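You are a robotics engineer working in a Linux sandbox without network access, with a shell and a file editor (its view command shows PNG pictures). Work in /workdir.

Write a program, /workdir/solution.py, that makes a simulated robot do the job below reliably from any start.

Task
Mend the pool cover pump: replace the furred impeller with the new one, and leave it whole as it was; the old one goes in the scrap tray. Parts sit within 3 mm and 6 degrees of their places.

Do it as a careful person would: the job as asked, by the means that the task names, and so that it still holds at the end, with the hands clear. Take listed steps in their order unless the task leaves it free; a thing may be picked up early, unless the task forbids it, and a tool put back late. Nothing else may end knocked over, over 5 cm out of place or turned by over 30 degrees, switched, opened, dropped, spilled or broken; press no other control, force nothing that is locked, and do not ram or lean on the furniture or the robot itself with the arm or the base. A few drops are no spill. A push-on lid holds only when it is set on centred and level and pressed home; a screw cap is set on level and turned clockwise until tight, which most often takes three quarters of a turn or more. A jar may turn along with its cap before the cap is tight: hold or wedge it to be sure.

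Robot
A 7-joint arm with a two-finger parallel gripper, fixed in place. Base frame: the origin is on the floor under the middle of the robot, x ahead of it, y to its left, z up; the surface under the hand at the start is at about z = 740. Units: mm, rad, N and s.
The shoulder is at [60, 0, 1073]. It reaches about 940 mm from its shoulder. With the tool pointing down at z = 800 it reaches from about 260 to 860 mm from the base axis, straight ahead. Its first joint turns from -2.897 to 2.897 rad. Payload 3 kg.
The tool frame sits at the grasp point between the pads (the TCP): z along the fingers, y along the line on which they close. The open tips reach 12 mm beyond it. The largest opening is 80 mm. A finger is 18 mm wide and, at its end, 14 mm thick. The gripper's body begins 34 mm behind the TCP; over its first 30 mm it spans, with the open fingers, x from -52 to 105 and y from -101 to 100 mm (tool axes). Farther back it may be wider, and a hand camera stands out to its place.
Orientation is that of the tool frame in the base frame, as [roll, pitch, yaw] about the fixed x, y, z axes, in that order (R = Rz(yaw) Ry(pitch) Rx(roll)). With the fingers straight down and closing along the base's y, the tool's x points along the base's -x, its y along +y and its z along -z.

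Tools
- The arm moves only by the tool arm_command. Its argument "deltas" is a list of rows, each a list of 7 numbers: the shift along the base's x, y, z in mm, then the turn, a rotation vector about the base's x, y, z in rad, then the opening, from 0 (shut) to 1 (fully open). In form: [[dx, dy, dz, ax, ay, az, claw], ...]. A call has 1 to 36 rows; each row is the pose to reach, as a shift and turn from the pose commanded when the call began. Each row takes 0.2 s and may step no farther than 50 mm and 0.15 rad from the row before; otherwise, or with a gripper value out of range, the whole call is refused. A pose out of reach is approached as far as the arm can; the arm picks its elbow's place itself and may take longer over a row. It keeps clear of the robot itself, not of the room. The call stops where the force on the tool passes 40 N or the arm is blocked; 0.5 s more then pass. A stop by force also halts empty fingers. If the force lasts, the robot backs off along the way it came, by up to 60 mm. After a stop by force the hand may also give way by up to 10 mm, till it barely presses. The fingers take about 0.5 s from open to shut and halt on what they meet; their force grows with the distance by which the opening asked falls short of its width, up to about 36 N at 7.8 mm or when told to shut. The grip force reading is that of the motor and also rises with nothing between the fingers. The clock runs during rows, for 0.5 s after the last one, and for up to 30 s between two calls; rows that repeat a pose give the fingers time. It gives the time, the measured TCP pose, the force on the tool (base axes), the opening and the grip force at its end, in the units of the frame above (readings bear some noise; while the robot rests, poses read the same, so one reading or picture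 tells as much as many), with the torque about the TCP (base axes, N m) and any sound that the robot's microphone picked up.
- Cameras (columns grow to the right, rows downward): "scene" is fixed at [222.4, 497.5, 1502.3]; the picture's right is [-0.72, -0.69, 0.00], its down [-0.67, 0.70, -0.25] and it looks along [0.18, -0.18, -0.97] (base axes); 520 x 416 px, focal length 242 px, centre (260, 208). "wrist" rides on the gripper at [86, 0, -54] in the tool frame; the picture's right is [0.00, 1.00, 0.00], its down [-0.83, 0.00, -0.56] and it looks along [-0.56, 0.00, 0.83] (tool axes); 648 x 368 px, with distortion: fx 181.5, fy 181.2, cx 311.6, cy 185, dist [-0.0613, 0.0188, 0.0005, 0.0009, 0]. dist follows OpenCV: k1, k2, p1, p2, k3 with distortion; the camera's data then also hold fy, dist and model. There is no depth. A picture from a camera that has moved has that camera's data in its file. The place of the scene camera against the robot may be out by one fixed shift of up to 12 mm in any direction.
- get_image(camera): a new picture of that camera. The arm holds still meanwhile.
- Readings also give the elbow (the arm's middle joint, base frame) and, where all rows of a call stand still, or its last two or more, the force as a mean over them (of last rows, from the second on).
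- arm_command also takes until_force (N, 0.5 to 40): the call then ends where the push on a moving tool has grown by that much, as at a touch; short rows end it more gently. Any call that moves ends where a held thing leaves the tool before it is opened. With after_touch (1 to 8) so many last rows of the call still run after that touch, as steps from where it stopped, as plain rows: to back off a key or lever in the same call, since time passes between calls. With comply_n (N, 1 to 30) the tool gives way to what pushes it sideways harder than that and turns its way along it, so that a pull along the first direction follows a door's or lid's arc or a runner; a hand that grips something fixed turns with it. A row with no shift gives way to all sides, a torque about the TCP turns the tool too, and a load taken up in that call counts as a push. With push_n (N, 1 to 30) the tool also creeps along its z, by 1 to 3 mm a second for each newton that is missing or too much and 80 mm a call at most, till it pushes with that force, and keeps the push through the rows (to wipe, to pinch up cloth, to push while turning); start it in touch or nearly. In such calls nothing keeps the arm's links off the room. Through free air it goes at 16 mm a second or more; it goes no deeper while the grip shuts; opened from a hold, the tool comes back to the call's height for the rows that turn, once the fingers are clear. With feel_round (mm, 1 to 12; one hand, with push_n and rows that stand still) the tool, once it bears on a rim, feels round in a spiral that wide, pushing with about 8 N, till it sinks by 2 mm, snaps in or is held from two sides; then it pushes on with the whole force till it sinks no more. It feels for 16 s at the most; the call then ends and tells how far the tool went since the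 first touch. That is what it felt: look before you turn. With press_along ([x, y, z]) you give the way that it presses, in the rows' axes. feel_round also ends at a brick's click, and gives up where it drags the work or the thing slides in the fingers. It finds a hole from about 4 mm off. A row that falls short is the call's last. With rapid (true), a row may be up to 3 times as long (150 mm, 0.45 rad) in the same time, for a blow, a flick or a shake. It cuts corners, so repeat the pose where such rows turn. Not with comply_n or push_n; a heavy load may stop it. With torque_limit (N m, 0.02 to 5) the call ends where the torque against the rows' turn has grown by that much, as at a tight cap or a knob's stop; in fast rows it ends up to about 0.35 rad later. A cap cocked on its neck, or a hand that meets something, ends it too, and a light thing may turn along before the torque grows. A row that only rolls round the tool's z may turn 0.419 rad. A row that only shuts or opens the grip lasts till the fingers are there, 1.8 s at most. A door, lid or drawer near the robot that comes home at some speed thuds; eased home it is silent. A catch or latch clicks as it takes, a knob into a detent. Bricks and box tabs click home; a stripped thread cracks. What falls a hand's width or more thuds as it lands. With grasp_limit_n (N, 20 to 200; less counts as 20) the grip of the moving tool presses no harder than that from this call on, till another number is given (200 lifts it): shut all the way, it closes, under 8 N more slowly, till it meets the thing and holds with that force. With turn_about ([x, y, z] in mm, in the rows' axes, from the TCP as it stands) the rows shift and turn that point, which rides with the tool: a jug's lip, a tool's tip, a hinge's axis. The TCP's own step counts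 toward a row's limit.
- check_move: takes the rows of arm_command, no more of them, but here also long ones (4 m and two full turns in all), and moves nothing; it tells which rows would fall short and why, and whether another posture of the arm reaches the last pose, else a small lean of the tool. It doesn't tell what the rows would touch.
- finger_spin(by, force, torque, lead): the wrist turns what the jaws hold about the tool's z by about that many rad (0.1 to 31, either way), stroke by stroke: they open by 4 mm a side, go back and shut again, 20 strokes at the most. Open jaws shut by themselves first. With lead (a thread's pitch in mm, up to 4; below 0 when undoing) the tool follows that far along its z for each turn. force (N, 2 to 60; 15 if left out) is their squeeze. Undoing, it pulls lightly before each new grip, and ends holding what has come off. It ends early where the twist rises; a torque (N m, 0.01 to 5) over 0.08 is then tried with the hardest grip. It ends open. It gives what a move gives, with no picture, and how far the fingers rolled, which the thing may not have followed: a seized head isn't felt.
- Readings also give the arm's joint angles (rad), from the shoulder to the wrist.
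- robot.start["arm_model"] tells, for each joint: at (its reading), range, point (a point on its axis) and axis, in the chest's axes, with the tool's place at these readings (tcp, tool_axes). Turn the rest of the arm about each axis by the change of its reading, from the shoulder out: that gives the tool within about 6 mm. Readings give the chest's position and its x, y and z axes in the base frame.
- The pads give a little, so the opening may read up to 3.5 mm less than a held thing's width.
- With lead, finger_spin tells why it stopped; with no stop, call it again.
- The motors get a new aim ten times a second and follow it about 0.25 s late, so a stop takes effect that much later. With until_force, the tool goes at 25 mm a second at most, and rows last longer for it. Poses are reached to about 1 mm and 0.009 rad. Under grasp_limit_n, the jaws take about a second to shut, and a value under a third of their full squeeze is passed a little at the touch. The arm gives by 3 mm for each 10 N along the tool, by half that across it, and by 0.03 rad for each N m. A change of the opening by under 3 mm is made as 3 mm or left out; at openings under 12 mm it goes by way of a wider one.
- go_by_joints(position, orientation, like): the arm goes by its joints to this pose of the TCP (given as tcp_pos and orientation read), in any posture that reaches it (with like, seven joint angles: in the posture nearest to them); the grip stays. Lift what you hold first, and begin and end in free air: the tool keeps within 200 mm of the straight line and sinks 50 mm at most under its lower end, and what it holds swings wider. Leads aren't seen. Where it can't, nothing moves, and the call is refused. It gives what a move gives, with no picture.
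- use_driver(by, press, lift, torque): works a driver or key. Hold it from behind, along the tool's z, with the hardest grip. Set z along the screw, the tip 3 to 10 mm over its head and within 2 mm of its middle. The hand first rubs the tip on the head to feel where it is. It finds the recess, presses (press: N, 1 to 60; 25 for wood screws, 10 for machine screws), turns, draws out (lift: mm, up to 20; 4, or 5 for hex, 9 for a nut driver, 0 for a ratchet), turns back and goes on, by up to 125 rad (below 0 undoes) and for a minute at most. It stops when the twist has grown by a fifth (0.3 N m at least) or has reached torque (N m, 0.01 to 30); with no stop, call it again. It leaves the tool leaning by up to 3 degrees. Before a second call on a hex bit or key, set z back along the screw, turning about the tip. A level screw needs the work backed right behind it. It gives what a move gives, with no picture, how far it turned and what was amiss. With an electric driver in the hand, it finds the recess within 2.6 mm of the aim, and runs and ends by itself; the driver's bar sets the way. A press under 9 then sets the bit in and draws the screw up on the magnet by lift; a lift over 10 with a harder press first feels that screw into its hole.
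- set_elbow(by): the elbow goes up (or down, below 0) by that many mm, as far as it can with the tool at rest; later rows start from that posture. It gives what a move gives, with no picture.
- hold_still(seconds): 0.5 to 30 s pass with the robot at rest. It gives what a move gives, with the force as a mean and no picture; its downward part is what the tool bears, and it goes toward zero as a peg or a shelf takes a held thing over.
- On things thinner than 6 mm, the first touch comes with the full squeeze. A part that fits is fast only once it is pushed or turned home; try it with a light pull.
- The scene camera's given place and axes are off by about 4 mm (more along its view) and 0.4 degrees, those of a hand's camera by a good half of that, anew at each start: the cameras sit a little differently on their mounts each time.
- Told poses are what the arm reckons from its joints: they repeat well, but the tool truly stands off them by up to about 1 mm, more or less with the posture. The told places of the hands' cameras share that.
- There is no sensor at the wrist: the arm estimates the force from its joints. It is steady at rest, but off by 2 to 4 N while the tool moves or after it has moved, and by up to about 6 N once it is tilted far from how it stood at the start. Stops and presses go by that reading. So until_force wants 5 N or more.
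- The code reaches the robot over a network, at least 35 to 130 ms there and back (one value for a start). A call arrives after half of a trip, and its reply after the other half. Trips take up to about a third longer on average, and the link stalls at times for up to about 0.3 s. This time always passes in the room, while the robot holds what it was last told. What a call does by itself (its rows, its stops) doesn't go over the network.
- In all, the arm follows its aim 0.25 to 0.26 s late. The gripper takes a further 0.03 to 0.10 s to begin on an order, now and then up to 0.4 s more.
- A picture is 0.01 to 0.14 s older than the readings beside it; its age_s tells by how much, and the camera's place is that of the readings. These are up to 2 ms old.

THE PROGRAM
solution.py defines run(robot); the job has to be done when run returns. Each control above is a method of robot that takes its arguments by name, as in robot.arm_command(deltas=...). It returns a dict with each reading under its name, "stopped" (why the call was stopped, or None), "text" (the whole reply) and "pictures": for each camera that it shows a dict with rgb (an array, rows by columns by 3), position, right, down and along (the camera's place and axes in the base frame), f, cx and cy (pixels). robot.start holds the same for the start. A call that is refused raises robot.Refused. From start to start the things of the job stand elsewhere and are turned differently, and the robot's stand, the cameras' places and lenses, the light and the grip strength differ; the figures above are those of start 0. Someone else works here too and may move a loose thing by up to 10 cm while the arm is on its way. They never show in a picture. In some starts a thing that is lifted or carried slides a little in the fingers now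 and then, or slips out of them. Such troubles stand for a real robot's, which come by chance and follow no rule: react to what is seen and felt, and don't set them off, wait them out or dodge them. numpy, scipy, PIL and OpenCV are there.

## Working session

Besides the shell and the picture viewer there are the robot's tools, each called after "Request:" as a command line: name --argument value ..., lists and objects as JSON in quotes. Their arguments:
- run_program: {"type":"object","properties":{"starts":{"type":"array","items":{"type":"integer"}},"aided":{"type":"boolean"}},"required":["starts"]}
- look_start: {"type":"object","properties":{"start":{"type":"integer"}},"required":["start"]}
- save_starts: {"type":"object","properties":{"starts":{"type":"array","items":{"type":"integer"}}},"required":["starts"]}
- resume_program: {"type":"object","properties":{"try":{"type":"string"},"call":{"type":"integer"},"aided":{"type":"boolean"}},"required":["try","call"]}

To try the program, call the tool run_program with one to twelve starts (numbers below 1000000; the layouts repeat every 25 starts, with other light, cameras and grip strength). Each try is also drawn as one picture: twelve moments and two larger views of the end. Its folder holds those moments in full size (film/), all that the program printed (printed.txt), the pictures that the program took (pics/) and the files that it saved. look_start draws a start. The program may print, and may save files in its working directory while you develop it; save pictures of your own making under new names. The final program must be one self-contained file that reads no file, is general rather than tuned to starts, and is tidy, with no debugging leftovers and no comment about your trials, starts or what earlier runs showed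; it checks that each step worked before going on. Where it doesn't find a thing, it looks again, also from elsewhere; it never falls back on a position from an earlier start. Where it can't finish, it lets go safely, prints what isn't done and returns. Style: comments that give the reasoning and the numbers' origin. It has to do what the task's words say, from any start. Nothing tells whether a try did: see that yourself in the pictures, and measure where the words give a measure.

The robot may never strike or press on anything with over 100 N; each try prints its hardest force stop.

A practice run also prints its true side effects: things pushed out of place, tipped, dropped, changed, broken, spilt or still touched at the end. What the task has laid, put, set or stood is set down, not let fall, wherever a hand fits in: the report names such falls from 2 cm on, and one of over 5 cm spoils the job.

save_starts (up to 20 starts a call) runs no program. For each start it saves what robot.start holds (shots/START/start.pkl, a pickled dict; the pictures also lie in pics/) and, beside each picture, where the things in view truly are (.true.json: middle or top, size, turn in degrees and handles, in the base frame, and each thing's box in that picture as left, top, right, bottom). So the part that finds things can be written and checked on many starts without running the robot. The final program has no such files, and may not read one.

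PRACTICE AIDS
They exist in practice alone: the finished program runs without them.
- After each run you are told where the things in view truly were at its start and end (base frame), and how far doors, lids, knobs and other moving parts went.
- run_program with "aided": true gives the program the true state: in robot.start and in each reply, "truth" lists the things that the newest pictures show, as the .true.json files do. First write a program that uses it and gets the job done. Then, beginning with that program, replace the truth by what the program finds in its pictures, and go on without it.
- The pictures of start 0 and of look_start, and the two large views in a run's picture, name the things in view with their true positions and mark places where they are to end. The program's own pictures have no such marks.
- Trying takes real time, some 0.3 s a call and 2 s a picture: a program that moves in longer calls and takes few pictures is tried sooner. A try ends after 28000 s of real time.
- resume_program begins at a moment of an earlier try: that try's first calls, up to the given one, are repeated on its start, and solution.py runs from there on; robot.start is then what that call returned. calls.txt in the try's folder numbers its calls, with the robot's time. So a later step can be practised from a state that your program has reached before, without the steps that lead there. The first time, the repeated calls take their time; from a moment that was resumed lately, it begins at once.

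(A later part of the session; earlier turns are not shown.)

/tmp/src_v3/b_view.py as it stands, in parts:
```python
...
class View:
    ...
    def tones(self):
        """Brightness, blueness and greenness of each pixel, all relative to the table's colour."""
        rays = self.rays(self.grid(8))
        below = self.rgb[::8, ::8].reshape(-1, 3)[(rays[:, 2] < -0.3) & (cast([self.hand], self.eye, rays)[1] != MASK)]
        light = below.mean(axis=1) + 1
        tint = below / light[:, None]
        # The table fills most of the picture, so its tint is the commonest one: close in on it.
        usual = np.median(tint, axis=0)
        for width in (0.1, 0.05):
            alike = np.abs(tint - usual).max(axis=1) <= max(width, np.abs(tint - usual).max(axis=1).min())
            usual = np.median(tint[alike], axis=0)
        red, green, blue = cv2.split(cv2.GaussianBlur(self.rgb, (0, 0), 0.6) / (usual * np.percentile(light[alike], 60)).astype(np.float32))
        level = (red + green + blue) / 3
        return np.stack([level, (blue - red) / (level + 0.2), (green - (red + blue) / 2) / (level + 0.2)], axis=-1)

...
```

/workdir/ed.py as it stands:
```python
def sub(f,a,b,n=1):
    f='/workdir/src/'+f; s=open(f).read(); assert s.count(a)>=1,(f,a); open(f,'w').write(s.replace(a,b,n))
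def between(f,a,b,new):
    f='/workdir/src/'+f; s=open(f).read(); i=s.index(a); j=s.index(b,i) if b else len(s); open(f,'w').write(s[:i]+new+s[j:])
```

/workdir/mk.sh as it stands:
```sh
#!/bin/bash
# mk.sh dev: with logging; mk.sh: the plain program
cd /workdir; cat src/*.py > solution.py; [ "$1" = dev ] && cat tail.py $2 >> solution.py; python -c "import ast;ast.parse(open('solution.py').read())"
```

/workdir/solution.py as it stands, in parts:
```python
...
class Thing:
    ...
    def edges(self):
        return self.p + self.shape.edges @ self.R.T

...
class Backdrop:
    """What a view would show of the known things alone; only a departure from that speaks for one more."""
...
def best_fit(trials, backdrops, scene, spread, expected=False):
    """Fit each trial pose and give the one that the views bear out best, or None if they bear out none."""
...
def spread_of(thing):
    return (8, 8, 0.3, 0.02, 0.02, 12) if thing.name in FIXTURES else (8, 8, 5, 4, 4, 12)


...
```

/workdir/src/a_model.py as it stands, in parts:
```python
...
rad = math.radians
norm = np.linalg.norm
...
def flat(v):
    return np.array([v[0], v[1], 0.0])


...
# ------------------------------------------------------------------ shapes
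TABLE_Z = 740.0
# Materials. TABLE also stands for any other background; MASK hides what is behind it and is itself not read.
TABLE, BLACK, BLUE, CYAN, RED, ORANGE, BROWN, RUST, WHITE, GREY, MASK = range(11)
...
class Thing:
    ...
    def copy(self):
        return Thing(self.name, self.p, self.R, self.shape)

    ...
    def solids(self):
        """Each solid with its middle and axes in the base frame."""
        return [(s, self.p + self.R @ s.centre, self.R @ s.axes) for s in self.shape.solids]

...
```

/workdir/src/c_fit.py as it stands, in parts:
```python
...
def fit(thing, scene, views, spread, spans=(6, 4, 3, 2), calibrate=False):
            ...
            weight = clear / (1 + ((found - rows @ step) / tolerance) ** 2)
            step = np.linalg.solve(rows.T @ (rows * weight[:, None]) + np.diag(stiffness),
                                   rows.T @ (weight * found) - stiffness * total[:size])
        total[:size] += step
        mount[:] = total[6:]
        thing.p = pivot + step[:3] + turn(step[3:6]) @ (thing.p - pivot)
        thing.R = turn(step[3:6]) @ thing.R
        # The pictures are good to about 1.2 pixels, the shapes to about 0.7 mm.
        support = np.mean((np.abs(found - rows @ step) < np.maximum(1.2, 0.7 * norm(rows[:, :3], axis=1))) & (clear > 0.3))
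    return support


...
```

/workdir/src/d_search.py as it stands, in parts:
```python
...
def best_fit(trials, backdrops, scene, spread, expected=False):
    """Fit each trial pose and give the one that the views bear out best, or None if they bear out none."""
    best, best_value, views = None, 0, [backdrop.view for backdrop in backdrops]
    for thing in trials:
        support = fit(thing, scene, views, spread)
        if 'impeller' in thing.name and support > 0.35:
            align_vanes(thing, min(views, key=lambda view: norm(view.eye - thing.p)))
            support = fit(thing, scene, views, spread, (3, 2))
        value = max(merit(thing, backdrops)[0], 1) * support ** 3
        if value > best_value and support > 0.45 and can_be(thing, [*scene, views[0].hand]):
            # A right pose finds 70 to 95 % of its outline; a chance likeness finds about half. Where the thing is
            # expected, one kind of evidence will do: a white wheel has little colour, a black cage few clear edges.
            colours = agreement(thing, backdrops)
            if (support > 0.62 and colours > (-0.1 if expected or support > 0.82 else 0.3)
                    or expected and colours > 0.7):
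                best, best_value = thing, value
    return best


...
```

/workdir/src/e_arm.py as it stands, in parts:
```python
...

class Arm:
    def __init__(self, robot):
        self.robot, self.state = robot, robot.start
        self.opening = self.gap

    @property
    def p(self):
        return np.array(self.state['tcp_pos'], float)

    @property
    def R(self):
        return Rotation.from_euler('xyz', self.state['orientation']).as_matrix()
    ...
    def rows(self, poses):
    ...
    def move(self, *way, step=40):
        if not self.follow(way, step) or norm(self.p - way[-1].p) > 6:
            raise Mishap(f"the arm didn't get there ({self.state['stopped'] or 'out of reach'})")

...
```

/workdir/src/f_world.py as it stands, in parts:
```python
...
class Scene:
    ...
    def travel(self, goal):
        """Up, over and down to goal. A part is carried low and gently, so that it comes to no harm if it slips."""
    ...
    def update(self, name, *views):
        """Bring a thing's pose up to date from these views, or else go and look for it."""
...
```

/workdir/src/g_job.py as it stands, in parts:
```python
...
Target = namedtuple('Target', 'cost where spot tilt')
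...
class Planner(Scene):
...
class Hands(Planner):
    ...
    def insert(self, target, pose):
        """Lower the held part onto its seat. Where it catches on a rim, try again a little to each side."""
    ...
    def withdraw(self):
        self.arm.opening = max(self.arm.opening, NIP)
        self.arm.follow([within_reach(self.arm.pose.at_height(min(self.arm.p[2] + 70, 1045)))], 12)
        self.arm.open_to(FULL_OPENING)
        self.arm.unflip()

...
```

```bash
cd /workdir; cat src/f_world.py
```

```text
# ------------------------------------------------------------------ knowing where things are
# Heights over the pump's foot: where each part's foot belongs, and the top of what it has to pass on its way there.
SEAT = {'old impeller': 54.5, 'new impeller': 54.5, 'chamber': 88.0, 'cage': 88.0}
ENTRY = {'old impeller': 95.0, 'new impeller': 95.0, 'chamber': 116.0, 'cage': 148.0}
ACROSS = heading(rad(45))  # the bench stands ahead and to the left; its near edge is 330 to 400 mm away
BENCH = 680 * ACROSS + TABLE_Z * Z
CARRY = 21  # mm a row
RESTING = (8, 8, 0.05, 0.01, 0.01, 5)  # the spread for a part whose height and tilt are known


class Scene:
    """What is known of the things on the bench, and the moves that keep that up to date."""

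    def __init__(self, robot):
        self.robot, self.arm = robot, Arm(robot)
        self.things = {}
        self.held = None  # the part in the hand, in the tool frame
        self.fast = []  # the parts that are part of the pump, from the inside out, in the pump's frame
        self.mount = np.zeros(6)
        self.overview = []

    def others(self, name=None):
        """All known things but this one, the held part among them."""
        held = [self.carried(self.arm)] if self.held else []
        return [thing for thing in [*self.things.values(), *held] if thing.name != name]

    def carried(self, tool):
        return Thing(self.held.name, tool.p + tool.R @ self.held.p, tool.R @ self.held.R)

    def hold(self, part, tool):
        self.held = Thing(part.name, (part.p - tool.p) @ tool.R, tool.R.T @ part.R)

    def seated(self, name, yaw=0.0):
        pump = self.things['pump']
        return Thing(name, pump.at(SEAT[name]), pump.R @ turn(Z, yaw))

    def on_pump(self, part):
        return norm(flat(part.p - self.things['pump'].p)) < 22 and part.p[2] > TABLE_Z + 45 and part.tilt < rad(30)

    def reshape_pump(self):
        """The pump is seen, and moves, as one with its outermost part; that hides the inner ones."""
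        cover = [solid._replace(centre=centre, axes=axes) for part in self.fast[-1:] for solid, centre, axes in part.solids()]
        self.things['pump'].shape = Shape(*SHAPES['pump'].solids, *cover)

    def look(self):
        picture = self.robot.get_image(camera='wrist')['pictures']['wrist']
        return View(picture, Thing('hand', self.arm.p, self.arm.R, hand_in_sight(round(self.arm.gap))), self.mount)

    # -------------------------------------------------------------- getting about
    def is_free(self, body, margin, above=TABLE_Z):
        return body.lowest >= above + margin and all(body.clears(thing, margin) for thing in self.things.values())

    def safe_height(self, pose, floor):
        """The least height, from the pose's own up, that is clear. A held part may slide by 12 mm, so it gets more."""
        while not (self.is_free(pose.hand(self.arm.gap), 9, floor)
                   and (not self.held or self.is_free(self.carried(pose), 16))):
            pose = pose.shifted(5 * Z)
        return pose.p[2]

    def travel(self, goal):
        """Up, over and down to goal. A part is carried low and gently, so that it comes to no harm if it slips."""
        start = self.arm.pose
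        # The empty hand passes over the height of any loose part (85 mm): one may stand where I haven't seen it.
        floor = TABLE_Z + (80 if extent(start, goal) > 60 and not self.held else 0)
        way = [start]
        for a, b in legs(start, goal):
            way += [a.towards(b, share) for share in np.linspace(0, 1, 1 + math.ceil(extent(a, b) / 20))[1:]]
        way = [pose.at_height(min(start.p[2], goal.p[2])) for pose in way]
        heights = np.array([self.safe_height(pose, floor) for pose in way])
        # Be up one step before an obstacle, stay up till one step after it, and don't dip between two.
        heights = np.max([heights, np.r_[heights[1:], goal.p[2]], np.r_[start.p[2], heights[:-1]]], axis=0)
        heights = np.minimum(np.maximum.accumulate(heights), np.maximum.accumulate(heights[::-1])[::-1])
        if not self.held:
            heights = np.maximum(heights, np.linspace(start.p[2], goal.p[2], len(way)))
        self.arm.move(*(pose.at_height(z) for pose, z in zip(way, heights)), goal, step=CARRY if self.held else 40)

    def survey(self, stations):
        """Pictures from high up, at (heading in degrees, distance, camera's turn from outward in degrees)."""
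        poses = [Pose(flat(SHOULDER) + far * heading(rad(way)) + 1045 * Z, rad(way + spin))
                 for way, far, spin in stations]
        if norm(poses[-1].p - self.arm.p) < norm(poses[0].p - self.arm.p):
            poses.reverse()
        views = []
        for pose in poses:
            self.travel(pose)
            views.append(self.look())
        return views

    def close_views(self, place, distance):
        """Two pictures of a place from different sides, with nothing in the way if that can be had."""
        options = []
        for spin, lean, far in itertools.product(range(-100, 200, 20), (0, 15, 30), (0, 40, 80, 140)):
            pose = Pose(place, outward(place) + rad(spin), rad(lean))
            # Aim a little under the camera's axis: the fingers fill the picture's other half.
            eye = place - (distance + far) * pose.R @ unit(np.array([-0.42, 0, 0.91]))
            pose = pose._replace(p=eye - pose.R @ CAMERA)
            if pose.p[2] > TABLE_Z + 100 and pose.in_reach():
                hidden = cast(self.others(), eye, unit(place - eye)[None])[0][0] < distance + far - 35
                options.append((400 * hidden + far + lean + abs(abs(spin) - 40) / 2, pose))
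        poses = []
        for _, pose in sorted(options, key=lambda option: option[0]):
            if (len(poses) < 2 and all(abs(pose.az - other.az) > rad(55) for other in poses)
                    and self.is_free(pose.hand(FULL_OPENING), 15, TABLE_Z + 70) and self.arm.can_pass([pose])):
                poses.append(pose)
        views = []
        for pose in sorted(poses, key=lambda pose: abs(pose.az - self.arm.pose.az)):
            self.travel(pose)
            views.append(self.look())
        return views or [self.look()]

    # -------------------------------------------------------------- seeing
    def keep(self, thing, views):
        """Note a thing's pose. A part that nearly rests in a known way is taken to: that fixes its distance better."""
        if thing.name in RESTS:
            scene = self.others(thing.name)
            rest = min(np.radians(RESTS[thing.name]), key=lambda tilt: abs(tilt - thing.tilt))
            R = turn(unit(np.cross(Z, thing.R[:, 2])), rest - thing.tilt) @ thing.R
            resting = Thing(thing.name, thing.middle - R @ thing.shape.centre, R)
            level = self.seated(thing.name).p[2] if self.on_pump(thing) else ground(scene, resting.middle[None])[0]
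            drop = (resting.lowest if rest else resting.p[2]) - level
            if abs(rest - thing.tilt) < rad(8) and abs(drop) < 4:
                resting.p -= drop * Z
                if fit(resting, scene, views, RESTING, (3, 2)) > 0.45:
                    thing = resting
        self.things[thing.name] = thing

    def confirm(self, name, views):
        """Fit the thing where it should be, or else seek it within the 10 cm by which someone may have moved it."""
        known, scene = self.things[name], self.others(name)
        thing = best_fit([known.copy()], [Backdrop(view, scene) for view in views], scene, spread_of(known), expected=True)
        if thing is None:
            thing = search(known, views, scene, known.middle, 125, self.hints(name))
            if thing is None:
                return False
            if name not in FIXTURES and max(thing.tilt, known.tilt) < rad(9):
                thing.R = thing.R @ turn(Z, known.yaw - thing.yaw)  # a round part doesn't show its turn
        self.keep(thing, views)
        return True

    def hints(self, name):
        """A part that fell over the pump may be on it again, at any depth."""
        if name not in SEAT:
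            return []
        seat = self.seated(name)
        return [Thing(name, seat.p + up * Z, seat.R) for up in np.arange(0, ENTRY[name] - SEAT[name] + 8, 8)]

    def find(self, name, near=None, views=()):
        """Look for a thing: in these views, then near that place, then from ever more sides."""
        like = self.things.pop(name, None) or Thing(name, BENCH)
        rounds = [lambda: views, lambda: [] if near is None else self.close_views(flat(near) + (TABLE_Z + 30) * Z, 270),
                  *(partial(self.survey, stations) for stations in SURVEYS)]
        for take in rounds:
            wide = take()
            thing = wide and search(like, wide, self.others(), BENCH, 480, self.hints(name), leaning=True)
            if thing:
                close = self.close_views(thing.middle, 2 * like.shape.radius + 100)
                thing = search(like, close, self.others(), thing.middle, 50, [thing, *self.hints(name)], leaning=True)
                if thing:
                    return self.keep(thing, close)
        raise Stuck(f"I can't find the {name}")

    def update(self, name, *views):
        """Bring a thing's pose up to date from these views, or else go and look for it."""
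        if self.confirm(name, views):
            return
        if not self.held:
            self.find(name, self.things[name].middle)
        elif not self.confirm(name, self.close_views(self.things[name].middle, 330)):
            raise Mishap(f"I can't see the {name}")

    def check_hold(self, view):
        """Measure how the held part sits now: it may have slid down in the fingers, or swung between them."""
        believed, scene, tcp = self.carried(view.hand), self.others(self.held.name), view.hand.p
        backdrops = [Backdrop(view, scene)]
        for swings in ((0,), range(-90, 91, 12)):
            trials = [Thing(believed.name, tcp + R @ (believed.p - tcp) - slide * Z, R @ believed.R)
                      for R in (turn(view.hand.R[:, 1], rad(swing)) for swing in swings) for slide in range(0, 21, 4)]
            part = best_fit(trials, backdrops, scene, (5, 5, 5, 4, 4, 4), expected=True)
            if part:
                break
        else:
            return  # the fingers' gap says that it is there, so touch has to tell the rest
        if part.R[:, 2] @ believed.R[:, 2] > math.cos(rad(5)):  # one picture tells a tilt to a few degrees only
            part = Thing(part.name, believed.p + part.middle - believed.middle, believed.R)
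            fit(part, scene, [view], (4, 4, 4, 0.01, 0.01, 0.01), (3, 2, 2))
        self.hold(part, view.hand)

    def take_stock(self):
        """Find everything, and the camera's true place on the hand."""
        self.fast = [Thing(name, SEAT[name] * Z) for name in ('old impeller', 'chamber', 'cage')]
        self.things['pump'] = Thing('pump', BENCH)
        self.reshape_pump()
        like = self.things.pop('pump')
        for stations in SURVEYS:
            self.overview = self.survey(stations)
            pump = search(like, self.overview, [], BENCH, 430)
            if pump:
                break
        else:
            raise Stuck("I can't find the pump")
        self.things['pump'] = pump

        # With only the last joint turning, an error of the mount makes the pump seem to circle; that tells it.
        over = flat(SHOULDER) + min(norm(flat(pump.p - SHOULDER)), 740) * heading(outward(pump.p)) + 965 * Z
        views = []
        for spin in (-85, 0, 90, 180):
            self.travel(Pose(over, outward(over) + rad(spin)))
            views.append(self.look())
        fits = []
        for quarter in range(4):  # from afar the outlet hardly shows, and without it the pump is square
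            trial, self.mount[:] = Thing('pump', pump.p, pump.R @ turn(Z, rad(90 * quarter)), pump.shape), 0
            support = fit(trial, [], views, (8, 8, 0.7, 0.05, 0.05, 5), (8, 6, 4, 3, 2, 2), calibrate=True)
            fits.append((support, trial, self.mount.copy()))
        support, self.things['pump'], self.mount[:] = max(fits, key=lambda result: result[0])
        if support < 0.68:
            self.mount[:] = 0
            raise Mishap("the pump wasn't where I saw it")

        self.overview += views
        mark = search(Thing('print', BENCH), self.overview, self.others(), BENCH + 250 * heading(outward(BENCH)), 400)
        if mark:
            self.things['leaflet'] = Thing('leaflet', mark.p, mark.R)
        for name in ('tray', 'holder', 'new impeller'):
            thing = search(Thing(name, BENCH), self.overview, self.others(), BENCH, 430)
            if thing:
                self.keep(thing, self.overview)
            elif name != 'holder':  # the holder is only an obstacle
                self.find(name)
        return True


SURVEYS = (((25, 420, 0), (50, 400, 0), (75, 420, 0)),
           ((25, 680, 90), (50, 700, 170), (75, 680, -90)),
           ((0, 400, 20), (50, 330, 0), (100, 400, -20)))
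```

```bash
cd /workdir; sed -n 1,270p src/g_job.py
```

```text
# ------------------------------------------------------------------ planning
# Where on its axis each part may be taken (height of the TCP over its foot, width there), best first.
# The cage goes by its knob, since a pad can catch in its slots; the chamber by its wall, since the foam is soft.
# An impeller goes by its wheel: deep where there is room, by the vanes alone in the well, or by its magnet.
WHEEL = ((45, 41), (50, 41), (55.5, 41), (57.5, 41), (20, 19))
GRIPS = {'cage': ((82.5, 21), (85, 21), (15, 65)), 'chamber': ((28, 57), (32, 57), (36, 57), (20, 57), (12, 57)),
         'old impeller': WHEEL, 'new impeller': WHEEL}
KIND = {name: name.split()[-1] for name in GRIPS}
NIP = 3  # the opening for a shove
HOVER = 48  # from this far over a grasp the camera sees the whole part beyond the fingers

# A place for a part: its cost in planning, where, the point under the part's middle, and its tilt (None: as it is).
Target = namedtuple('Target', 'cost where spot tilt')
Plan = namedtuple('Plan', 'grasp width opening release target')


def strain(az, lean, p):
    """The hand works best looking outward and leaning a little that way."""
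    return ((lean - rad(10)) / rad(20)) ** 2 + ((az - outward(p)) / rad(60)) ** 2


def lean_for(tilt, part, tool):
    """The lean at which a tool that holds the part as it does now gives it that tilt."""
    tipped = math.atan2(part.R[:, 2] @ heading(tool.az), part.R[2, 2])
    return tool.lean + (0 if tilt is None else tipped - math.copysign(tilt, tipped))


class Planner(Scene):
    def __init__(self, robot):
        super().__init__(robot)
        self.home_yaw = {}  # how each kind of part was turned on the pump
        self.unlucky = []  # the tool's poses at which something went wrong

    def crowding(self, name, spots, away_from=None):
        """What each of these spots on the table costs as a place for the part."""
        # Away from the bench's edge is better, since a part that tips over rolls. Far out, the hand can't lean.
        cost = np.maximum((BENCH - spots) @ ACROSS - 80, 0) / 50
        cost += (np.maximum(norm((spots - SHOULDER)[:, :2], axis=1) - 700, 0) / 16) ** 2
        for thing in self.others(name):
            room = np.min([thing.distance(spots + up * Z) for up in (5, 30, 60)], axis=0)
            # The hand's body reaches 100 mm to each side, its open fingers 65; the body passes over low things.
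            cost += np.maximum((75 if thing.name in ('tray', 'holder') else 110) - room, 0) / 10
            cost += np.clip(60 - room, 0, 30)
            # The new impeller tips over easily, and standing it up again takes more room.
            cost += np.maximum(200 - room, 0) / {'new impeller': 70, away_from: 5}.get(thing.name, np.inf)
        ring = spots + np.array([r * heading(rad(a)) for r in (25, 70) for a in range(0, 360, 45)])[:, None]
        bare = np.max([view.rather(TABLE, GREY, view.project(ring)) * view.inside(view.project(ring))
                       for view in self.overview], axis=0).mean(axis=0)
        return cost + 10 * np.maximum(0.7 - bare, 0)

    def parking_spots(self, name, near, away_from=None):
        """Bare table close to near and well clear of everything else; the best few, with their costs."""
        along = np.cross(Z, ACROSS)
        spots = np.array([BENCH + a * ACROSS + b * along for a in range(-180, 61, 15) for b in range(-450, 451, 15)])
        cost = self.crowding(name, spots, away_from) + norm(spots - near, axis=1) / 100
        found = []
        while len(found) < 4:
            found.append((cost.min(), spots[np.argmin(cost)]))
            cost[norm(spots - found[-1][1], axis=1) < 90] = np.inf
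        return found

    def targets(self, part, where, away_from):
        """Where the part may go now. What can't get there in one go is set on the table first, more upright."""
        spots = self.parking_spots(part.name, part.middle, away_from)
        found = []
        for rank, rest in enumerate(tilt for tilt in RESTS[part.name] if tilt == 0 or rad(tilt + 25) < part.tilt):
            # Let go 15 degrees short, a part settles by itself; not so an impeller on its narrow foot.
            for short in (0, 15) if part.tilt > rad(30) and (rest or 'impeller' not in part.name) else (0,):
                found += [Target(30 + 40 * rank + short + cost, 'table', spot, rad(rest + short)) for cost, spot in spots]
        found += [Target(150 + cost, 'table', spot, None) for cost, spot in spots if norm(flat(spot - part.middle)) > 50]
        if where == 'pump' and part.tilt < rad(30):
            found.append(Target(0, where, self.seated(part.name).p, 0))
        if where == 'tray':
            tray, tilt = self.things['tray'], 0 if part.tilt < rad(30) else None
            found += [Target((abs(a) + abs(b)) / 40, where, tray.p + tray.R @ (a, b, 4), tilt)
                      for a in (-24, 0, 24) for b in (-16, 0, 16)]
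        return found

    def grasps(self, part):
        """Each way to take the part, whatever is in the way: (cost, pose, width, whether it can be tipped so)."""
        if rad(9) < part.tilt < rad(171):
            ways = bearing(part.R[:, 2]) + np.radians((0, 180))
        elif 'impeller' in part.name:  # the pads close on two opposite vanes
            ways = part.yaw + np.radians(range(90, 450, 60))
        else:
            ways = outward(part.p) + np.radians(range(0, 360, 20))
        upright = [(lean, 0) for lean in range(-65, 61, 5)]
        lying = abs(part.tilt - rad(90)) < rad(25)
        slants = upright + [(0, roll) for roll in (-24, -12, 12, 24) if lying]  # a roll about its axis reaches farther
        holds = [(3 * rank, part.at(height), width, ways, slants, True)
                 for rank, (height, width) in enumerate(GRIPS[part.name])]
        if lying:
            # A short part can also be taken end to end. Any is safer a little way up between the pads,
            # but taken by the fingertips it leaves the hand's body more room.
            if part.name != 'cage':
                holds.append((15, part.middle, 62, ways + rad(90), upright, False))
            holds += [(cost + extra, p + up * Z, *rest) for cost, p, *rest in holds for extra, up in ((-2, -5), (25, 5))]
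        for cost, p, width, ways, slants, tips in holds:
            for way, (lean, roll) in itertools.product(ways, np.radians(slants)):
                pose = Pose(p, unwound(way, p), lean, roll)
                if pose.in_reach() and pose.shifted(70 * Z).in_reach():
                    extra = strain(pose.az, lean, p) + abs(roll) / rad(1) + 20 * sum(map(pose.is_like, self.unlucky))
                    yield cost + extra, pose, width, tips and not roll

    def turns(self, part, grasp, target):
        """The hand's headings and lean that give the part the target's tilt, and on the pump its old turn."""
        lean, ways = lean_for(target.tilt, part, grasp), outward(target.spot) + np.radians((0, -45, 45, -90, 90, 180))
        if target.where == 'pump':
            ways = grasp.az + self.things['pump'].yaw + self.home_yaw[KIND[part.name]] - part.yaw
            ways += np.radians(range(0, 360, 60) if 'impeller' in part.name else (0,))
        # A part that is left lying is easiest to stand up with its axis across the arm.
        ahead = (target.tilt != 0 and target.where == 'table') * (part.R[:, 2] @ heading(grasp.az))
        for az in (unwound(way, target.spot) for way in ways) if abs(lean) < rad(76) else ():
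            yield strain(az, lean, target.spot) + 8 * abs(ahead * math.cos(az - outward(target.spot))), az, lean

    def landing(self, target, az, lean):
        """The tool pose in which the held part rests on the target."""
        pose = Pose(np.zeros(3), az, lean)
        part = self.carried(pose)
        pose = pose.shifted(target.spot - flat(part.middle) - (part.p[2] if part.tilt < rad(3) else part.lowest) * Z)
        if target.where == 'pump' and 'impeller' in part.name:
            # The fingertips can't follow into the collar. The last few mm the impeller slides down its well alone.
            tips = 12 * math.cos(lean) + 9 * abs(math.sin(lean))
            pose = pose.at_height(max(pose.p[2], TABLE_Z + ENTRY[part.name] + 2 + tips))
        return pose

    def room_to_open(self, pose, part, width):
        """An opening with which the hand can go straight down to pose, round the part, and up again; or None."""
        others = [thing for thing in self.things.values() if thing.name != part.name]

        def fits(gap, ups):
            return all(hand.lowest > TABLE_Z + 2 and hand.clears(part, 0.5) and all(hand.clears(t, 2) for t in others)
                       for hand in (pose.shifted(up * Z).hand(gap) for up in ups))

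        if pose.in_reach() and fits(width + 6, (0,)):
            gaps = (min(gap, FULL_OPENING) for gap in (width + 22, width + 12, 70) if gap > width)
            return next((gap for gap in gaps if fits(gap, (0, 7, 16, 28, 45, 70))), None)
        return None

    def plan(self, part, where, away_from=None):
        """The cheapest pair of grasp and release that is clear of everything and that the arm can do; or None."""
        targets, grasps = self.targets(part, where, away_from), list(self.grasps(part))
        options = sorted((cost + target.cost + extra, k, n, az, lean)
                         for k, (cost, grasp, _, tips) in enumerate(grasps)
                         for n, target in enumerate(targets) if tips or target.tilt is None
                         for extra, az, lean in self.turns(part, grasp, target))
        openings, refusals = {}, 0
        for _, k, n, az, lean in options:
            _, grasp, width, _ = grasps[k]
            if k not in openings:
                openings[k] = self.room_to_open(grasp, part, width)
            if not openings[k]:
                continue
            self.hold(part, grasp)
            release = self.landing(targets[n], az, lean)
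            result, self.held = self.carried(release), None
            if not (release.shifted(70 * Z).in_reach() and self.room_to_open(release, result, width)):
                continue
            if self.arm.can_pass([pose.shifted(up * Z) for pose in (grasp, release) for up in (70, 0, 70)]):
                return Plan(grasp, width, openings[k], release, targets[n])
            refusals += 1
            if refusals % 3 == 0:  # most likely it is the grasp that is at fault
                openings[k] = None
            if refusals > 40:
                break
        return None

    def lanes(self, part):
        """Shifts along the table that take the part past everything, those to the least crowded spots first."""
        shifts = np.array([length * heading(rad(a)) for length in (40, 80, 120) for a in range(0, 360, 15)])
        paths = part.middle + shifts[:, None] * np.linspace(0, 1, 13)[:, None]
        room = np.min([thing.distance(paths.reshape(-1, 3)) for thing in self.others(part.name)], axis=0)
        # It may brush what it lies against: it then rolls along that.
        girth = max(solid.half[1] for solid in part.shape.solids)
        passes = room.reshape(len(shifts), -1).min(axis=1) > min(room[0] - 4, girth + 4)
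        cost = self.crowding(part.name, flat(part.middle) + TABLE_Z * Z + shifts) + norm(shifts, axis=1) / 60
        return [shifts[k] for k in np.argsort(cost) if passes[k]]

    def plan_shove(self, part):
        """The first and last pose of a push with the shut fingers that brings the part into the open; or None."""
        others, edges = self.others(part.name), part.edges - flat(part.middle)

        def fits(poses, things):
            hands = (pose.hand(NIP) for pose in poses)
            return all(hand.lowest > TABLE_Z + 2 and all(hand.clears(thing, 2) for thing in things) for hand in hands)

        # Low and upright is best. Higher up the hand's body passes over more, and aslant it reaches farther.
        slants = np.radians(sorted(itertools.product(range(-36, 37, 12), range(-24, 25, 12)), key=norm))
        for shift, z in itertools.product(self.lanes(part), np.arange(TABLE_Z + 18, edges[:, 2].max() + 2, 8)):
            way = unit(shift)
            back = -(edges[edges[:, 2] > z - 16] @ way).min()  # of what the fingertips reach down to
            p = flat(part.middle - (back + 22) * way) + z * Z
            for (lean, roll), spin in itertools.product(slants, range(0, 360, 30)):
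                start = Pose(p, unwound(bearing(way) + rad(spin), p), lean, roll)
                end = start.shifted(shift + 10 * way)
                path = [start.shifted(70 * Z), start, end, end.shifted(70 * Z)]
                if (all(pose.in_reach() for pose in path) and not any(map(start.is_like, self.unlucky))
                        and fits((start.shifted(up * Z) for up in (0, 16, 40, 70)), [*others, part])
                        and fits((start.towards(end, share) for share in (1, 0.8, 0.6, 0.4, 0.2)), others)
                        and fits((end.shifted(up * Z) for up in (16, 40, 70)), others) and self.arm.can_pass(path)):
                    return start, end
        return None


# ------------------------------------------------------------------ handling the parts
PRESS = 35  # push fits take up to about 25 N, the force reading may be 6 N off, and a move stops at 40 N


class Hands(Planner):
    def __init__(self, robot):
        super().__init__(robot)
        self.placed = None  # the part that the hand has just put where it belongs
        self.lost = None  # a part that has fallen, as it was last known

    def refresh(self, name):
        """Look at a part from where the hand is; False if it is not about where it was thought to be."""
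        before, view = self.things[name].copy(), self.look()
        if self.on_pump(before):
            pump = self.things['pump'].copy()
            self.update('pump', view)
            moved = self.things['pump'].R @ pump.R.T
            self.things[name] = Thing(name, self.things['pump'].p + moved @ (before.p - pump.p), moved @ before.R)
        self.update(name, view)
        now = self.things[name]
        return norm(now.middle - before.middle) < 7 and now.R[:, 2] @ before.R[:, 2] > math.cos(rad(12))

    def approach(self, name, where, away_from=None):
        """Go over the part, till two looks agree on where it is. Gives the plan, or None if there is none."""
        settled = False
        for _ in range(6):
            plan = self.plan(self.things[name], where, away_from)
            if plan:
                self.arm.opening = plan.opening
                self.travel(plan.grasp.shifted(HOVER * Z))
            if settled or not plan:
                return plan
            settled = self.refresh(name)
        raise Mishap(f"the {name} keeps moving")

    def grasp(self, name, plan):
        part = self.things[name]
        self.arm.lower(plan.grasp.p[2], force=8)
        if self.arm.p[2] > plan.grasp.p[2] + 4:
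            raise Mishap(f"the fingers met something over the {name}")

        # A last look with the part between the open fingers; from this close it is good to a fraction of a mm.
        self.confirm(name, [self.look()])
        shift = flat(self.things[name].middle - part.middle + plan.grasp.p - self.arm.p)
        if norm(shift) > 6 or self.things[name].R[:, 2] @ part.R[:, 2] < math.cos(rad(15)):
            raise Mishap(f"the {name} isn't between the fingers")
        if norm(shift) > 0.8:
            self.arm.follow([self.arm.pose.shifted(shift)], 2, until_force=8)
        self.arm.open_to(0)
        if not 0.6 * plan.width < self.arm.gap < plan.width + 6:
            self.arm.open_to(plan.opening)
            raise Mishap(f"the fingers didn't close on the {name} as they should")
        self.hold(self.things.pop(name), self.arm)
        self.home_yaw.setdefault(KIND[name], self.carried(self.arm).yaw - self.things['pump'].yaw)

    def lift(self):
        """The first 14 mm slowly: a push fit lets go within them, and the load must then be the part's alone."""
        start = self.arm.pose
        if not self.arm.follow([start.shifted(14 * Z)], 2) or self.arm.push < -12:
            self.arm.lower(start.p[2])
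            self.release(self.arm.gap + 20)
            raise Mishap("the part didn't come free")

    def release(self, opening):
```

```bash
cd /workdir; sed -n 271,520p src/g_job.py; cat tail.py inj.py ed.py
```

```text
        """Open, and rise to where the part can be seen."""
        self.things[self.held.name], self.held = self.carried(self.arm), None
        self.arm.open_to(opening)
        self.arm.move(self.arm.pose.shifted(HOVER * Z), step=12)

    def aim(self, target):
        """The landing pose for the part as it now sits in the hand."""
        pose = self.arm.pose
        landing = self.landing(target, pose.az, lean_for(target.tilt, self.carried(self.arm), pose))
        if abs(landing.lean - pose.lean) < rad(3) or landing.in_reach() and self.is_free(landing.hand(self.arm.gap), 1):
            return landing
        return self.landing(target, pose.az, pose.lean)

    def set_down(self, target, pose, width):
        """Carry the part to its place on the table or in the tray, and let go once it touches."""
        name = self.held.name
        self.travel(pose.shifted(36 * Z))
        view = self.look()
        self.check_hold(view)
        if target.where == 'tray':
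            tray = self.things['tray'].copy()
            self.update('tray', view)
            target = target._replace(spot=self.things['tray'].p + self.things['tray'].R @ ((target.spot - tray.p) @ tray.R))
        landing = self.aim(target)
        self.travel(landing.shifted(24 * Z))
        if self.arm.lower(landing.p[2], beyond=25):
            raise Mishap(f"the {name} touched nothing")
        if self.arm.p[2] > landing.p[2] + 15:  # more than a slide in the fingers would explain
            self.check_hold(self.look())
            if self.carried(self.arm).lowest > target.spot[2] + 8:
                raise Mishap(f"something is in the {name}'s way")
        self.release(self.room_to_open(self.arm.pose.shifted(2 * Z), self.carried(self.arm), width) or width + 12)
        self.update(name, self.look())

    def insert(self, target, pose):
        """Lower the held part onto its seat. Where it catches on a rim, try again a little to each side."""
        name = self.held.name

        def over_entry(tool, by):
            return tool.shifted((TABLE_Z + ENTRY[name] + by - self.carried(tool).p[2]) * Z)

        # The fits leave about 2 mm of play, and the pictures are least sure along the camera's heading.
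        for ahead, left in ((0, 0), (0, 0), (1.6, 0), (-1.6, 0), (0, 1.6), (0, -1.6), (3, 0), (-3, 0)):
            self.travel(over_entry(pose, 18))
            view = self.look()
            self.check_hold(view)
            self.update('pump', view)
            target = target._replace(spot=self.seated(name).p + turn(Z, pose.az) @ (ahead, left, 0))
            pose = self.aim(target)
            self.travel(over_entry(pose, 18))
            self.arm.move(self.arm.pose.shifted(flat(target.spot - self.carried(self.arm).p)), step=2)
            self.arm.lower(pose.p[2], beyond=0 if 'impeller' in name else 4)
            if self.is_in(name):
                return
        raise Mishap(f"the {name} won't go onto its seat")

    def is_in(self, name):
        """After lowering: is the held part on its seat, and if it is a push fit, has it snapped home?"""
        # An impeller is safe once half its magnet is in the well. A chamber that has caught stands 4 mm high.
        seat = self.seated(name).p[2]
        limit = seat + (18 if 'impeller' in name else 3)
        if self.carried(self.arm).p[2] > limit:
            self.check_hold(self.look())  # an early touch may only mean that it has slid down in the fingers
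            if self.carried(self.arm).p[2] > limit + 2:
                return False
        if 'impeller' not in name:
            if self.arm.p[2] - seat > GRIPS[name][0][0] + 9:
                return True  # too little of it is left between the pads to press by; it is taken anew
            if not self.arm.press(PRESS):
                return False
        self.placed = name
        return True

    def handle(self, name, where, away_from=None):
        """One move of the part toward where it is wanted; False if I see no way to take it."""
        plan = self.approach(name, where, away_from)
        if not plan:
            return False
        self.grasp(name, plan)
        self.placed = None
        self.lift()
        if plan.target.where == 'pump':
            self.insert(plan.target, plan.release)
            self.release(min(plan.width + 20, FULL_OPENING))
            self.refresh(name)
        else:
            self.set_down(plan.target, plan.release, plan.width)
            self.placed = name if plan.target.where == 'tray' else None
        return True

    def shove(self, name):
        """Push a part that can't be taken where it is into the open, slowly; False if I see no way to."""
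        stroke = self.things[name].lowest < TABLE_Z + 20 and self.plan_shove(self.things[name])
        if not stroke:
            return False
        start, end = stroke
        self.arm.opening = NIP
        self.travel(start.shifted(70 * Z))
        self.lost = self.things[name]
        self.unlucky.append(start)  # if the part is still there afterwards, try another way
        if not self.arm.lower(start.p[2]):
            raise Mishap(f"the hand met something beside the {name}")
        self.arm.follow([end], 3, until_force=7)
        self.lost.p += self.arm.p - start.p
        self.arm.follow([self.arm.pose.towards(start, 0.1)], 3)
        self.withdraw()
        return True

    def make_room(self, name):
        """Set the nearest loose neighbour of this part farther off; False if there is none that I can move."""
        part = self.things[name]
        near = [other for other in self.others(name) if other.name in GRIPS and other.lowest < TABLE_Z + 20
                and not self.in_tray(other) and not other.clears(part, 150)]
        near.sort(key=lambda other: norm(other.middle - part.middle))
        return any(self.handle(other.name, 'table', away_from=name) for other in near)

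    def bring(self, name, where):
        """Move the part toward where it is wanted, or else make that possible."""
        if not (self.handle(name, where) or self.make_room(name) or self.shove(name)):
            self.lost = self.things[name]
            raise Mishap(f"I see no way to take the {name}")

    def in_tray(self, part):
        tray = self.things['tray']
        inside = (part.middle - tray.p) @ tray.R
        return abs(inside[0]) < 56 and abs(inside[1]) < 46 and part.lowest < TABLE_Z + 10

    def recover(self):
        """After a mishap: put down what is still held, or note what has fallen, and rise clear."""
        self.arm.wait(3)  # what fell may still be rolling
        if self.held and self.arm.gap > SHUT:
            self.arm.follow([self.arm.pose.shifted(20 * Z)], 4)
            self.arm.unflip()
            target = Target(0, 'table', self.parking_spots(self.held.name, self.arm.p)[0][1], None)
            pose = self.landing(target, outward(target.spot), 0.0)
            return self.set_down(target, pose, self.arm.gap)
        if self.held:
            self.lost, self.held = self.carried(self.arm), None
        self.withdraw()

    def withdraw(self):
        self.arm.opening = max(self.arm.opening, NIP)
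        self.arm.follow([within_reach(self.arm.pose.at_height(min(self.arm.p[2] + 70, 1045)))], 12)
        self.arm.open_to(FULL_OPENING)
        self.arm.unflip()

    def let_go(self):
        """Whatever state things are in: leave nothing in the hand, and the hand clear."""
        with contextlib.suppress(Mishap, Stuck, self.robot.Refused):
            if self.held:
                self.recover()
        with contextlib.suppress(Mishap, self.robot.Refused):
            if self.held:
                self.arm.lower(TABLE_Z + 12)
                self.release(min(self.arm.gap + 20, FULL_OPENING))
        with contextlib.suppress(Mishap, self.robot.Refused):
            self.withdraw()


# ------------------------------------------------------------------ the job
class Job(Hands):
    """Each step does one move at most and gives True once a look has shown that it is done."""

    def loosen(self, name):
        """From now on this part is a thing of its own."""
        if self.fast and self.fast[-1].name == name:
            self.fast.pop()
            self.things[name] = self.seated(name)
            self.reshape_pump()

    def take_off(self, name):
        self.loosen(name)
        if self.things[name].lowest < TABLE_Z + 20:
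            return True
        self.bring(name, 'table')
        return False

    def scrap(self, name):
        self.loosen(name)
        if self.in_tray(self.things[name]):  # if it fell in, it is set down properly where the fingers can get at it
            return self.placed == name or not self.handle(name, 'tray')
        self.bring(name, 'tray')
        return False

    def put_on(self, name):
        part, pump = self.things[name], self.things['pump']
        if self.placed == name and norm(part.p - self.seated(name).p) < 3 and part.tilt < rad(6):
            self.fast.append(Thing(name, SEAT[name] * Z, pump.R.T @ self.things.pop(name).R))
            self.reshape_pump()
            return True
        self.bring(name, 'pump')
        return False

    def still_scrapped(self, name):
        views = self.close_views(self.things['tray'].middle, 280)
        self.update('tray', *views)
        self.update(name, *views)
        if self.in_tray(self.things[name]):
            return True
        self.bring(name, 'tray')
        return False

    def attempt(self, step):
        """Repeat a step till it is done. Righting a part that has fallen badly takes five moves or so."""
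        mishaps, failed = 0, False
        for _ in range(25):
            try:
                if failed:
                    self.recover()
                failed = False
                if self.lost:
                    self.find(self.lost.name, self.lost.middle, [self.look()])
                    self.lost = None
                if step():
                    return
            except (Mishap, self.robot.Refused) as mishap:
                mishaps, failed = mishaps + 1, True
                self.unlucky.append(self.arm.pose)
                if mishaps > 10:
                    raise Stuck(mishap) from mishap
                print(f"{mishap}; trying again")
        raise Stuck("I am getting nowhere")


def run(robot):
    job = Job(robot)
    todo = {"find the things": job.take_stock,
            "take off the cage": partial(job.take_off, 'cage'),
            "take off the chamber": partial(job.take_off, 'chamber'),
            "put the old impeller in the tray": partial(job.scrap, 'old impeller'),
            "fit the new impeller": partial(job.put_on, 'new impeller'),
            "refit the chamber": partial(job.put_on, 'chamber'),
            "refit the cage": partial(job.put_on, 'cage'),
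            "see that the old impeller is still in the tray": partial(job.still_scrapped, 'old impeller')}
    try:
        for task in list(todo):
            job.attempt(todo[task])
            del todo[task]
        print("The pump is mended.")
    except Stuck as reason:
        print(f"Stopped: {reason}. Not done: {'; '.join(todo)}.")
    finally:
        job.let_go()


# ---- development logging
import pickle as _pk, time as _t, traceback as _tb
_log=open('log.txt','w'); _T={}; _J=[None]; _n=[0]
_NM={'pool cover pump':'pump','strainer cage':'cage','pump chamber':'chamber','furred impeller':'old impeller','new impeller':'new impeller','scrap':'tray','impeller holder':'holder'}
np.set_printoptions(suppress=True,precision=1,linewidth=200)
def L(*a): print('%6.1f'%_J[0].arm.state['clock'],*a,file=_log,flush=True)
def _ps(p): return '%s az%.0f l%.0f'%(np.round(p.p,1),np.degrees(p.az-outward(p.p)),np.degrees(p.lean))
def _ts(t):
    s='%s p%s tilt%.0f yaw%.0f'%(t.name,t.p,np.degrees(t.tilt),np.degrees(t.yaw))
    if t.name in _T and _T[t.name][1]==_n[0]:
        r=_T[t.name][0]; c=np.array(r.get('centre',r.get('top'))); m=t.at({'pump':47.5,'cage':42.5,'chamber':30,'holder':16,'tray':4}.get(t.name,30.5))+(9*t.R[:,0] if t.name=='pump' else 0)
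        s+=' ERR%s true tilt %s yaw %s'%(m-c,r.get('tilt'),r['yaw'])
    return s
class _Rob:
    def __init__(s,r): s.r=r; s.start=r.start; s.Refused=r.Refused; s.calls=0
    def __getattr__(s,k):
        def f(**kw):
            s.calls+=1; r=getattr(s.r,k)(**kw)
            if k=='get_image':
                _n[0]+=1
                for t in r.get('truth',[]):
                    if t['name'] in _NM: _T[_NM[t['name']]]=(t,_n[0])
            elif k=='check_move':
                if 'short' in r['text']: L('   check_move',r['text'].split('(',1)[1][:45])
            else:
                h=[x for x in r['text'].split('\n') if 'heard' in x]
                if r['stopped'] or h: L('   #%d'%s.calls,(r['stopped'] or '').replace('the force on the tool changed by as much as was asked','TOUCH').split(';')[0][:90],h,'z',r['tcp_pos'][2],'F',r['ft_force'],'gap',r['finger_gap'])
            return r
        return f
def _wrap(cls,name,pre=None,post=None):
    f=getattr(cls,name)
    def g(self,*a,**k):
        if pre: pre(self,*a,**k)
        try: r=f(self,*a,**k)
        except (Mishap,Stuck) as e:
            if not hasattr(e,'seen'): e.seen=1; L('!! #%d'%self.robot.calls,name,repr(e))
            raise
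        if post: post(self,r,*a,**k)
        return r
    setattr(cls,name,g)
def _save(self,v):
    _pk.dump(dict(pic=dict(rgb=v.rgb.astype(np.uint8),position=v.told_eye,right=v.told_axes[:,0],down=v.told_axes[:,1],along=v.told_axes[:,2],f=v.f[0],fy=v.f[1],cx=v.centre[0]+.5,cy=v.centre[1]+.5,dist=v.dist),hand=(v.hand.p,v.hand.R,self.arm.gap),mount=self.mount.copy(),
        things=[(t.name,t.p,t.R) for t in self.others()],fast=[(t.name,t.p,t.R) for t in self.fast],held=self.held and self.held.name,truth={k:t for k,(t,n) in _T.items() if n==_n[0]}),open('v%03d.pkl'%_n[0],'wb'))
_wrap(Scene,'look',post=_save)
_wrap(Scene,'keep',post=lambda s,r,t,v:L(' v%d keep'%_n[0],_ts(t)))
_wrap(Scene,'confirm',post=lambda s,r,n,v:r or L(' v%d NOT CONFIRMED'%_n[0],n,_ts(s.things[n])))
_wrap(Scene,'find',pre=lambda s,n,*a:L('FIND',n))
_wrap(Scene,'check_hold',post=lambda s,r,v:L(' v%d hold'%_n[0],s.held.p,_ts(s.carried(v.hand)),'gap',s.arm.gap))
_wrap(Scene,'take_stock',post=lambda s,r:L('mount',s.mount[:3],np.degrees(s.mount[3:]),_ts(s.things['pump']),'MISSING' if len(s.things)<5 else '',list(s.things)))
_wrap(Planner,'plan',post=lambda s,r,p,*a:L(' plan',p.name,_ps(r.grasp),'w',r.width,r.opening,'->',r.target.where,r.target.tilt and round(np.degrees(r.target.tilt)),_ps(r.release)) if r else L(' NO PLAN',_ts(p)))
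_wrap(Hands,'grasp',post=lambda s,r,n,w:L(' picked',n,s.held.p,'gap',s.arm.gap))
_wrap(Hands,'is_in',post=lambda s,r,n:L(' is_in',r,'foot',s.carried(s.arm).p-s.seated(n).p,'F',s.arm.state['ft_force']))
_wrap(Hands,'handle',pre=lambda s,n,w,**k:L('HANDLE #%d'%s.robot.calls,n,w,k or ''))
for _k in ('set_down','insert','lift','recover','travel','attempt','bring','approach'): _wrap(Job,_k)
def _mv(self,*way,_f=Arm.move,**k):
    try: _f(self,*way,**k)
    except Mishap as e:
        if 'get there' in str(e): L('   move to',_ps(way[-1]),'ended',_ps(self.pose),self.state['joint angles'],[x for x in self.state['text'].split('\n') if 'reach' in x])
        raise
Arm.move=_mv
_init=Job.__init__
def _i(self,r): _J[0]=self; _init(self,r)
Job.__init__=_i
_run=run
def run(robot):
    t=_t.process_time()
    try: _run(_Rob(robot))
    except Exception: L(_tb.format_exc()); raise
    L('END cpu %.0f'%(_t.process_time()-t),'pics',_n[0])
_wrap(Planner,'plan_shove',post=lambda s,r,p:L(' SHOVE',_ts(p),r and (_ps(r[0]),'roll %.0f'%np.degrees(r[0].roll),r[1].p-r[0].p)))

# ---- development: let go of the part at random moments, to practise the recovery
RATE,MOST=0.012,4
_rng=[None]; _drops=[0]
def _inj(self,deltas,**k):
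    J=_J[0]; plain=self.__getattr__('arm_command')
    if _rng[0] is None: _rng[0]=np.random.default_rng(int(sum(self.start['pictures']['wrist']['rgb'][::7,::7].ravel().astype(int)))+SEED)
    if J.held and J.arm.opening==0 and not k and _drops[0]<MOST and len(deltas)>3:
        d=np.array(deltas); v=norm(np.diff(np.vstack([np.zeros(3),d[:,:3]]),axis=0),axis=1)
        hit=np.flatnonzero(_rng[0].random(len(d))<RATE*v/20*WEIGHT.get(J.held.name,1))
        if len(hit):
            i=hit[0]; _drops[0]+=1; d[i:,6]=min((J.arm.gap+10)/80,1); t=J.carried(J.arm); name=t.name
            at=t.p+d[i,:3]; vel=(d[i,:3]-(d[i-1,:3] if i else 0))*5
            plain(deltas=d[:i+2].tolist()); self.r.hold_still(seconds=3); r=plain(deltas=[[0,0,0,0,0,0,0]]*3); self.calls+=2
            tr={_NM.get(x['name']):x for x in self.r.get_image(camera='scene').get('truth',[])}.get(name)
            pp=J.things['pump'].p
            L('DROP',name,'off pump',at-pp,'vel',vel,'tilt %.0f'%np.degrees(t.tilt),'->',tr and (np.array(tr['centre'])-pp,tr['tilt'],'went %.0f'%norm(flat(tr['centre']-at))))
            r['stopped']='the held thing left the tool'
            return r
    return plain(deltas=deltas,**k)
_Rob.arm_command=_inj
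SEED=0
WEIGHT={'cage':2,'chamber':2}
def sub(f,a,b,n=1):
    f='/workdir/src/'+f; s=open(f).read(); assert s.count(a)>=1,(f,a); open(f,'w').write(s.replace(a,b,n))
def between(f,a,b,new):
    f='/workdir/src/'+f; s=open(f).read(); i=s.index(a); j=s.index(b,i) if b else len(s); open(f,'w').write(s[:i]+new+s[j:])
```

```bash
cd /workdir; cp -r src /tmp/src_v4; cat > /tmp/tidy.py <<'EOF'
import sys; sys.path.insert(0,'/workdir')
from ed import *
sub('b_view.py', """        red, green, blue = cv2.split(cv2.GaussianBlur(self.rgb, (0, 0), 0.6) / (usual * np.percentile(light[alike], 60)).astype(np.float32))
""", """        wood = np.float32(usual * np.percentile(light[alike], 60))  # over the median, since some of it is in shadow
        red, green, blue = cv2.split(cv2.GaussianBlur(self.rgb, (0, 0), 0.6) / wood)
""")
sub('c_fit.py', """        support = np.mean((np.abs(found - rows @ step) < np.maximum(1.2, 0.7 * norm(rows[:, :3], axis=1))) & (clear > 0.3))
""", """        allowed = np.maximum(1.2, 0.7 * norm(rows[:, :3], axis=1))
        support = np.mean((np.abs(found - rows @ step) < allowed) & (clear > 0.3))
""")
between('f_world.py', "\n\nSURVEYS = (", None, "")
sub('f_world.py', """CARRY = 21  # mm a row
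""", """CARRY = 21  # mm a row with a part in the hand: 0.1 m/s, so a part that slips isn't flung
""")
sub('f_world.py', """RESTING = (8, 8, 0.05, 0.01, 0.01, 5)  # the spread for a part whose height and tilt are known
""", """RESTING = (8, 8, 0.05, 0.01, 0.01, 5)  # the spread for a part whose height and tilt are known
# Stations for wide pictures: (heading in degrees, distance, camera's turn from outward in degrees). The first round
# takes in the whole bench; the next two see behind things, from the far side and from the flanks.
SURVEYS = (((25, 420, 0), (50, 400, 0), (75, 420, 0)),
           ((25, 680, 90), (50, 700, 170), (75, 680, -90)),
           ((0, 400, 20), (50, 330, 0), (100, 400, -20)))
""")
sub('f_world.py', '''        """Pictures from high up, at (heading in degrees, distance, camera's turn from outward in degrees)."""
''', '''        """Pictures from 300 mm over the table, beginning at the nearer end of the row of stations."""
''')
sub('f_world.py', """        cover = [solid._replace(centre=centre, axes=axes) for part in self.fast[-1:] for solid, centre, axes in part.solids()]
""", """        cover = [solid._replace(centre=centre, axes=axes)
                 for part in self.fast[-1:] for solid, centre, axes in part.solids()]
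""")
sub('f_world.py', """        thing = best_fit([known.copy()], [Backdrop(view, scene) for view in views], scene, spread_of(known), expected=True)
""", """        backdrops = [Backdrop(view, scene) for view in views]
        thing = best_fit([known.copy()], backdrops, scene, spread_of(known), expected=True)
""")
sub('g_job.py', """                found += [Target(30 + 40 * rank + short + cost, 'table', spot, rad(rest + short)) for cost, spot in spots]
        found += [Target(150 + cost, 'table', spot, None) for cost, spot in spots if norm(flat(spot - part.middle)) > 50]
""", """                found += [Target(30 + 40 * rank + short + cost, 'table', spot, rad(rest + short))
                          for cost, spot in spots]
        # The last resort is to move it as it lies, to where there is more room.
        found += [Target(150 + cost, 'table', spot, None)
                  for cost, spot in spots if norm(flat(spot - part.middle)) > 50]
""")
sub('g_job.py', """            holds += [(cost + extra, p + up * Z, *rest) for cost, p, *rest in holds for extra, up in ((-2, -5), (25, 5))]
""", """            holds += [(cost + extra, p + up * Z, *rest)
                      for cost, p, *rest in holds for extra, up in ((-2, -5), (25, 5))]
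""")
sub('g_job.py', """            tray = self.things['tray'].copy()
            self.update('tray', view)
            target = target._replace(spot=self.things['tray'].p + self.things['tray'].R @ ((target.spot - tray.p) @ tray.R))
""", """            inside = (target.spot - self.things['tray'].p) @ self.things['tray'].R
            self.update('tray', view)
            target = target._replace(spot=self.things['tray'].p + self.things['tray'].R @ inside)
""")
sub('g_job.py', """        self.lost = None  # a part that has fallen, as it was last known
""", """        self.lost = None  # a part that has fallen, as it was last known
        self.home = self.arm.pose
""")
sub('g_job.py', '''        """Whatever state things are in: leave nothing in the hand, and the hand clear."""
''', '''        """Whatever state things are in: leave nothing in the hand, and take it back to where it began."""
''')
sub('g_job.py', """        with contextlib.suppress(Mishap, self.robot.Refused):
            self.withdraw()
""", """        with contextlib.suppress(Mishap, self.robot.Refused):
            self.withdraw()
            self.travel(self.home)
""")
sub('g_job.py', """class Planner(Scene):
    def __init__""", '''class Planner(Scene):
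    """Chooses grasps and places. Costs only rank the choices; one unit is worth about 100 mm of carrying."""

    def __init__''')
sub('g_job.py', """class Hands(Planner):
    def __init__""", '''class Hands(Planner):
    """Carries out the plans, with a look or a touch to check each move."""

    def __init__''')
sub('e_arm.py', """class Arm:
    def __init__""", '''class Arm:
    """The robot's moves in terms of poses, and its latest readings."""

    def __init__''')
sub('a_model.py', """TABLE_Z = 740.0
""", """TABLE_Z = 740.0  # as the robot's data give it
""")
EOF
python /tmp/tidy.py; ./mk.sh; awk 'length>120{print FILENAME": "FNR": "length}' solution.py; tail -c 300 src/f_world.py; python -m pyflakes solution.py 2>&1 | head; python -m pycodestyle --max-line-length=120 solution.py 2>&1 | head; wc solution.py
```

```text
', 'new impeller'):
            thing = search(Thing(name, BENCH), self.overview, self.others(), BENCH, 430)
            if thing:
                self.keep(thing, self.overview)
            elif name != 'holder':  # the holder is only an obstacle
                self.find(name)
        return True
python3.13: No module named pyflakes
python3.13: No module named pycodestyle
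 1546 10207 79438 solution.py
```

```bash
cd /workdir; python - <<'EOF'
from ed import *
sub('d_search.py', """            # A right pose finds 70 to 95 % of its outline; a chance likeness finds about half. Where the thing is
            # expected, one kind of evidence will do: a white wheel has little colour, a black cage few clear edges.
""", """            # Shade can hide a third of a right outline, and a chance likeness matches up to half. Where the thing is
            # expected, one kind of evidence will do: a white wheel has little colour, a black cage few clear edges.
""")
EOF
./mk.sh; awk 'length>120{print FILENAME": "FNR": "length}' solution.py; grep -c "_log\|truth" solution.py; tail -22 solution.py
```

```text
0
        raise Stuck("I am getting nowhere")


def run(robot):
    job = Job(robot)
    todo = {"find the things": job.take_stock,
            "take off the cage": partial(job.take_off, 'cage'),
            "take off the chamber": partial(job.take_off, 'chamber'),
            "put the old impeller in the tray": partial(job.scrap, 'old impeller'),
            "fit the new impeller": partial(job.put_on, 'new impeller'),
            "refit the chamber": partial(job.put_on, 'chamber'),
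            "refit the cage": partial(job.put_on, 'cage'),
            "see that the old impeller is still in the tray": partial(job.still_scrapped, 'old impeller')}
    try:
        for task in list(todo):
            job.attempt(todo[task])
            del todo[task]
        print("The pump is mended.")
    except Stuck as reason:
        print(f"Stopped: {reason}. Not done: {'; '.join(todo)}.")
    finally:
        job.let_go()
```

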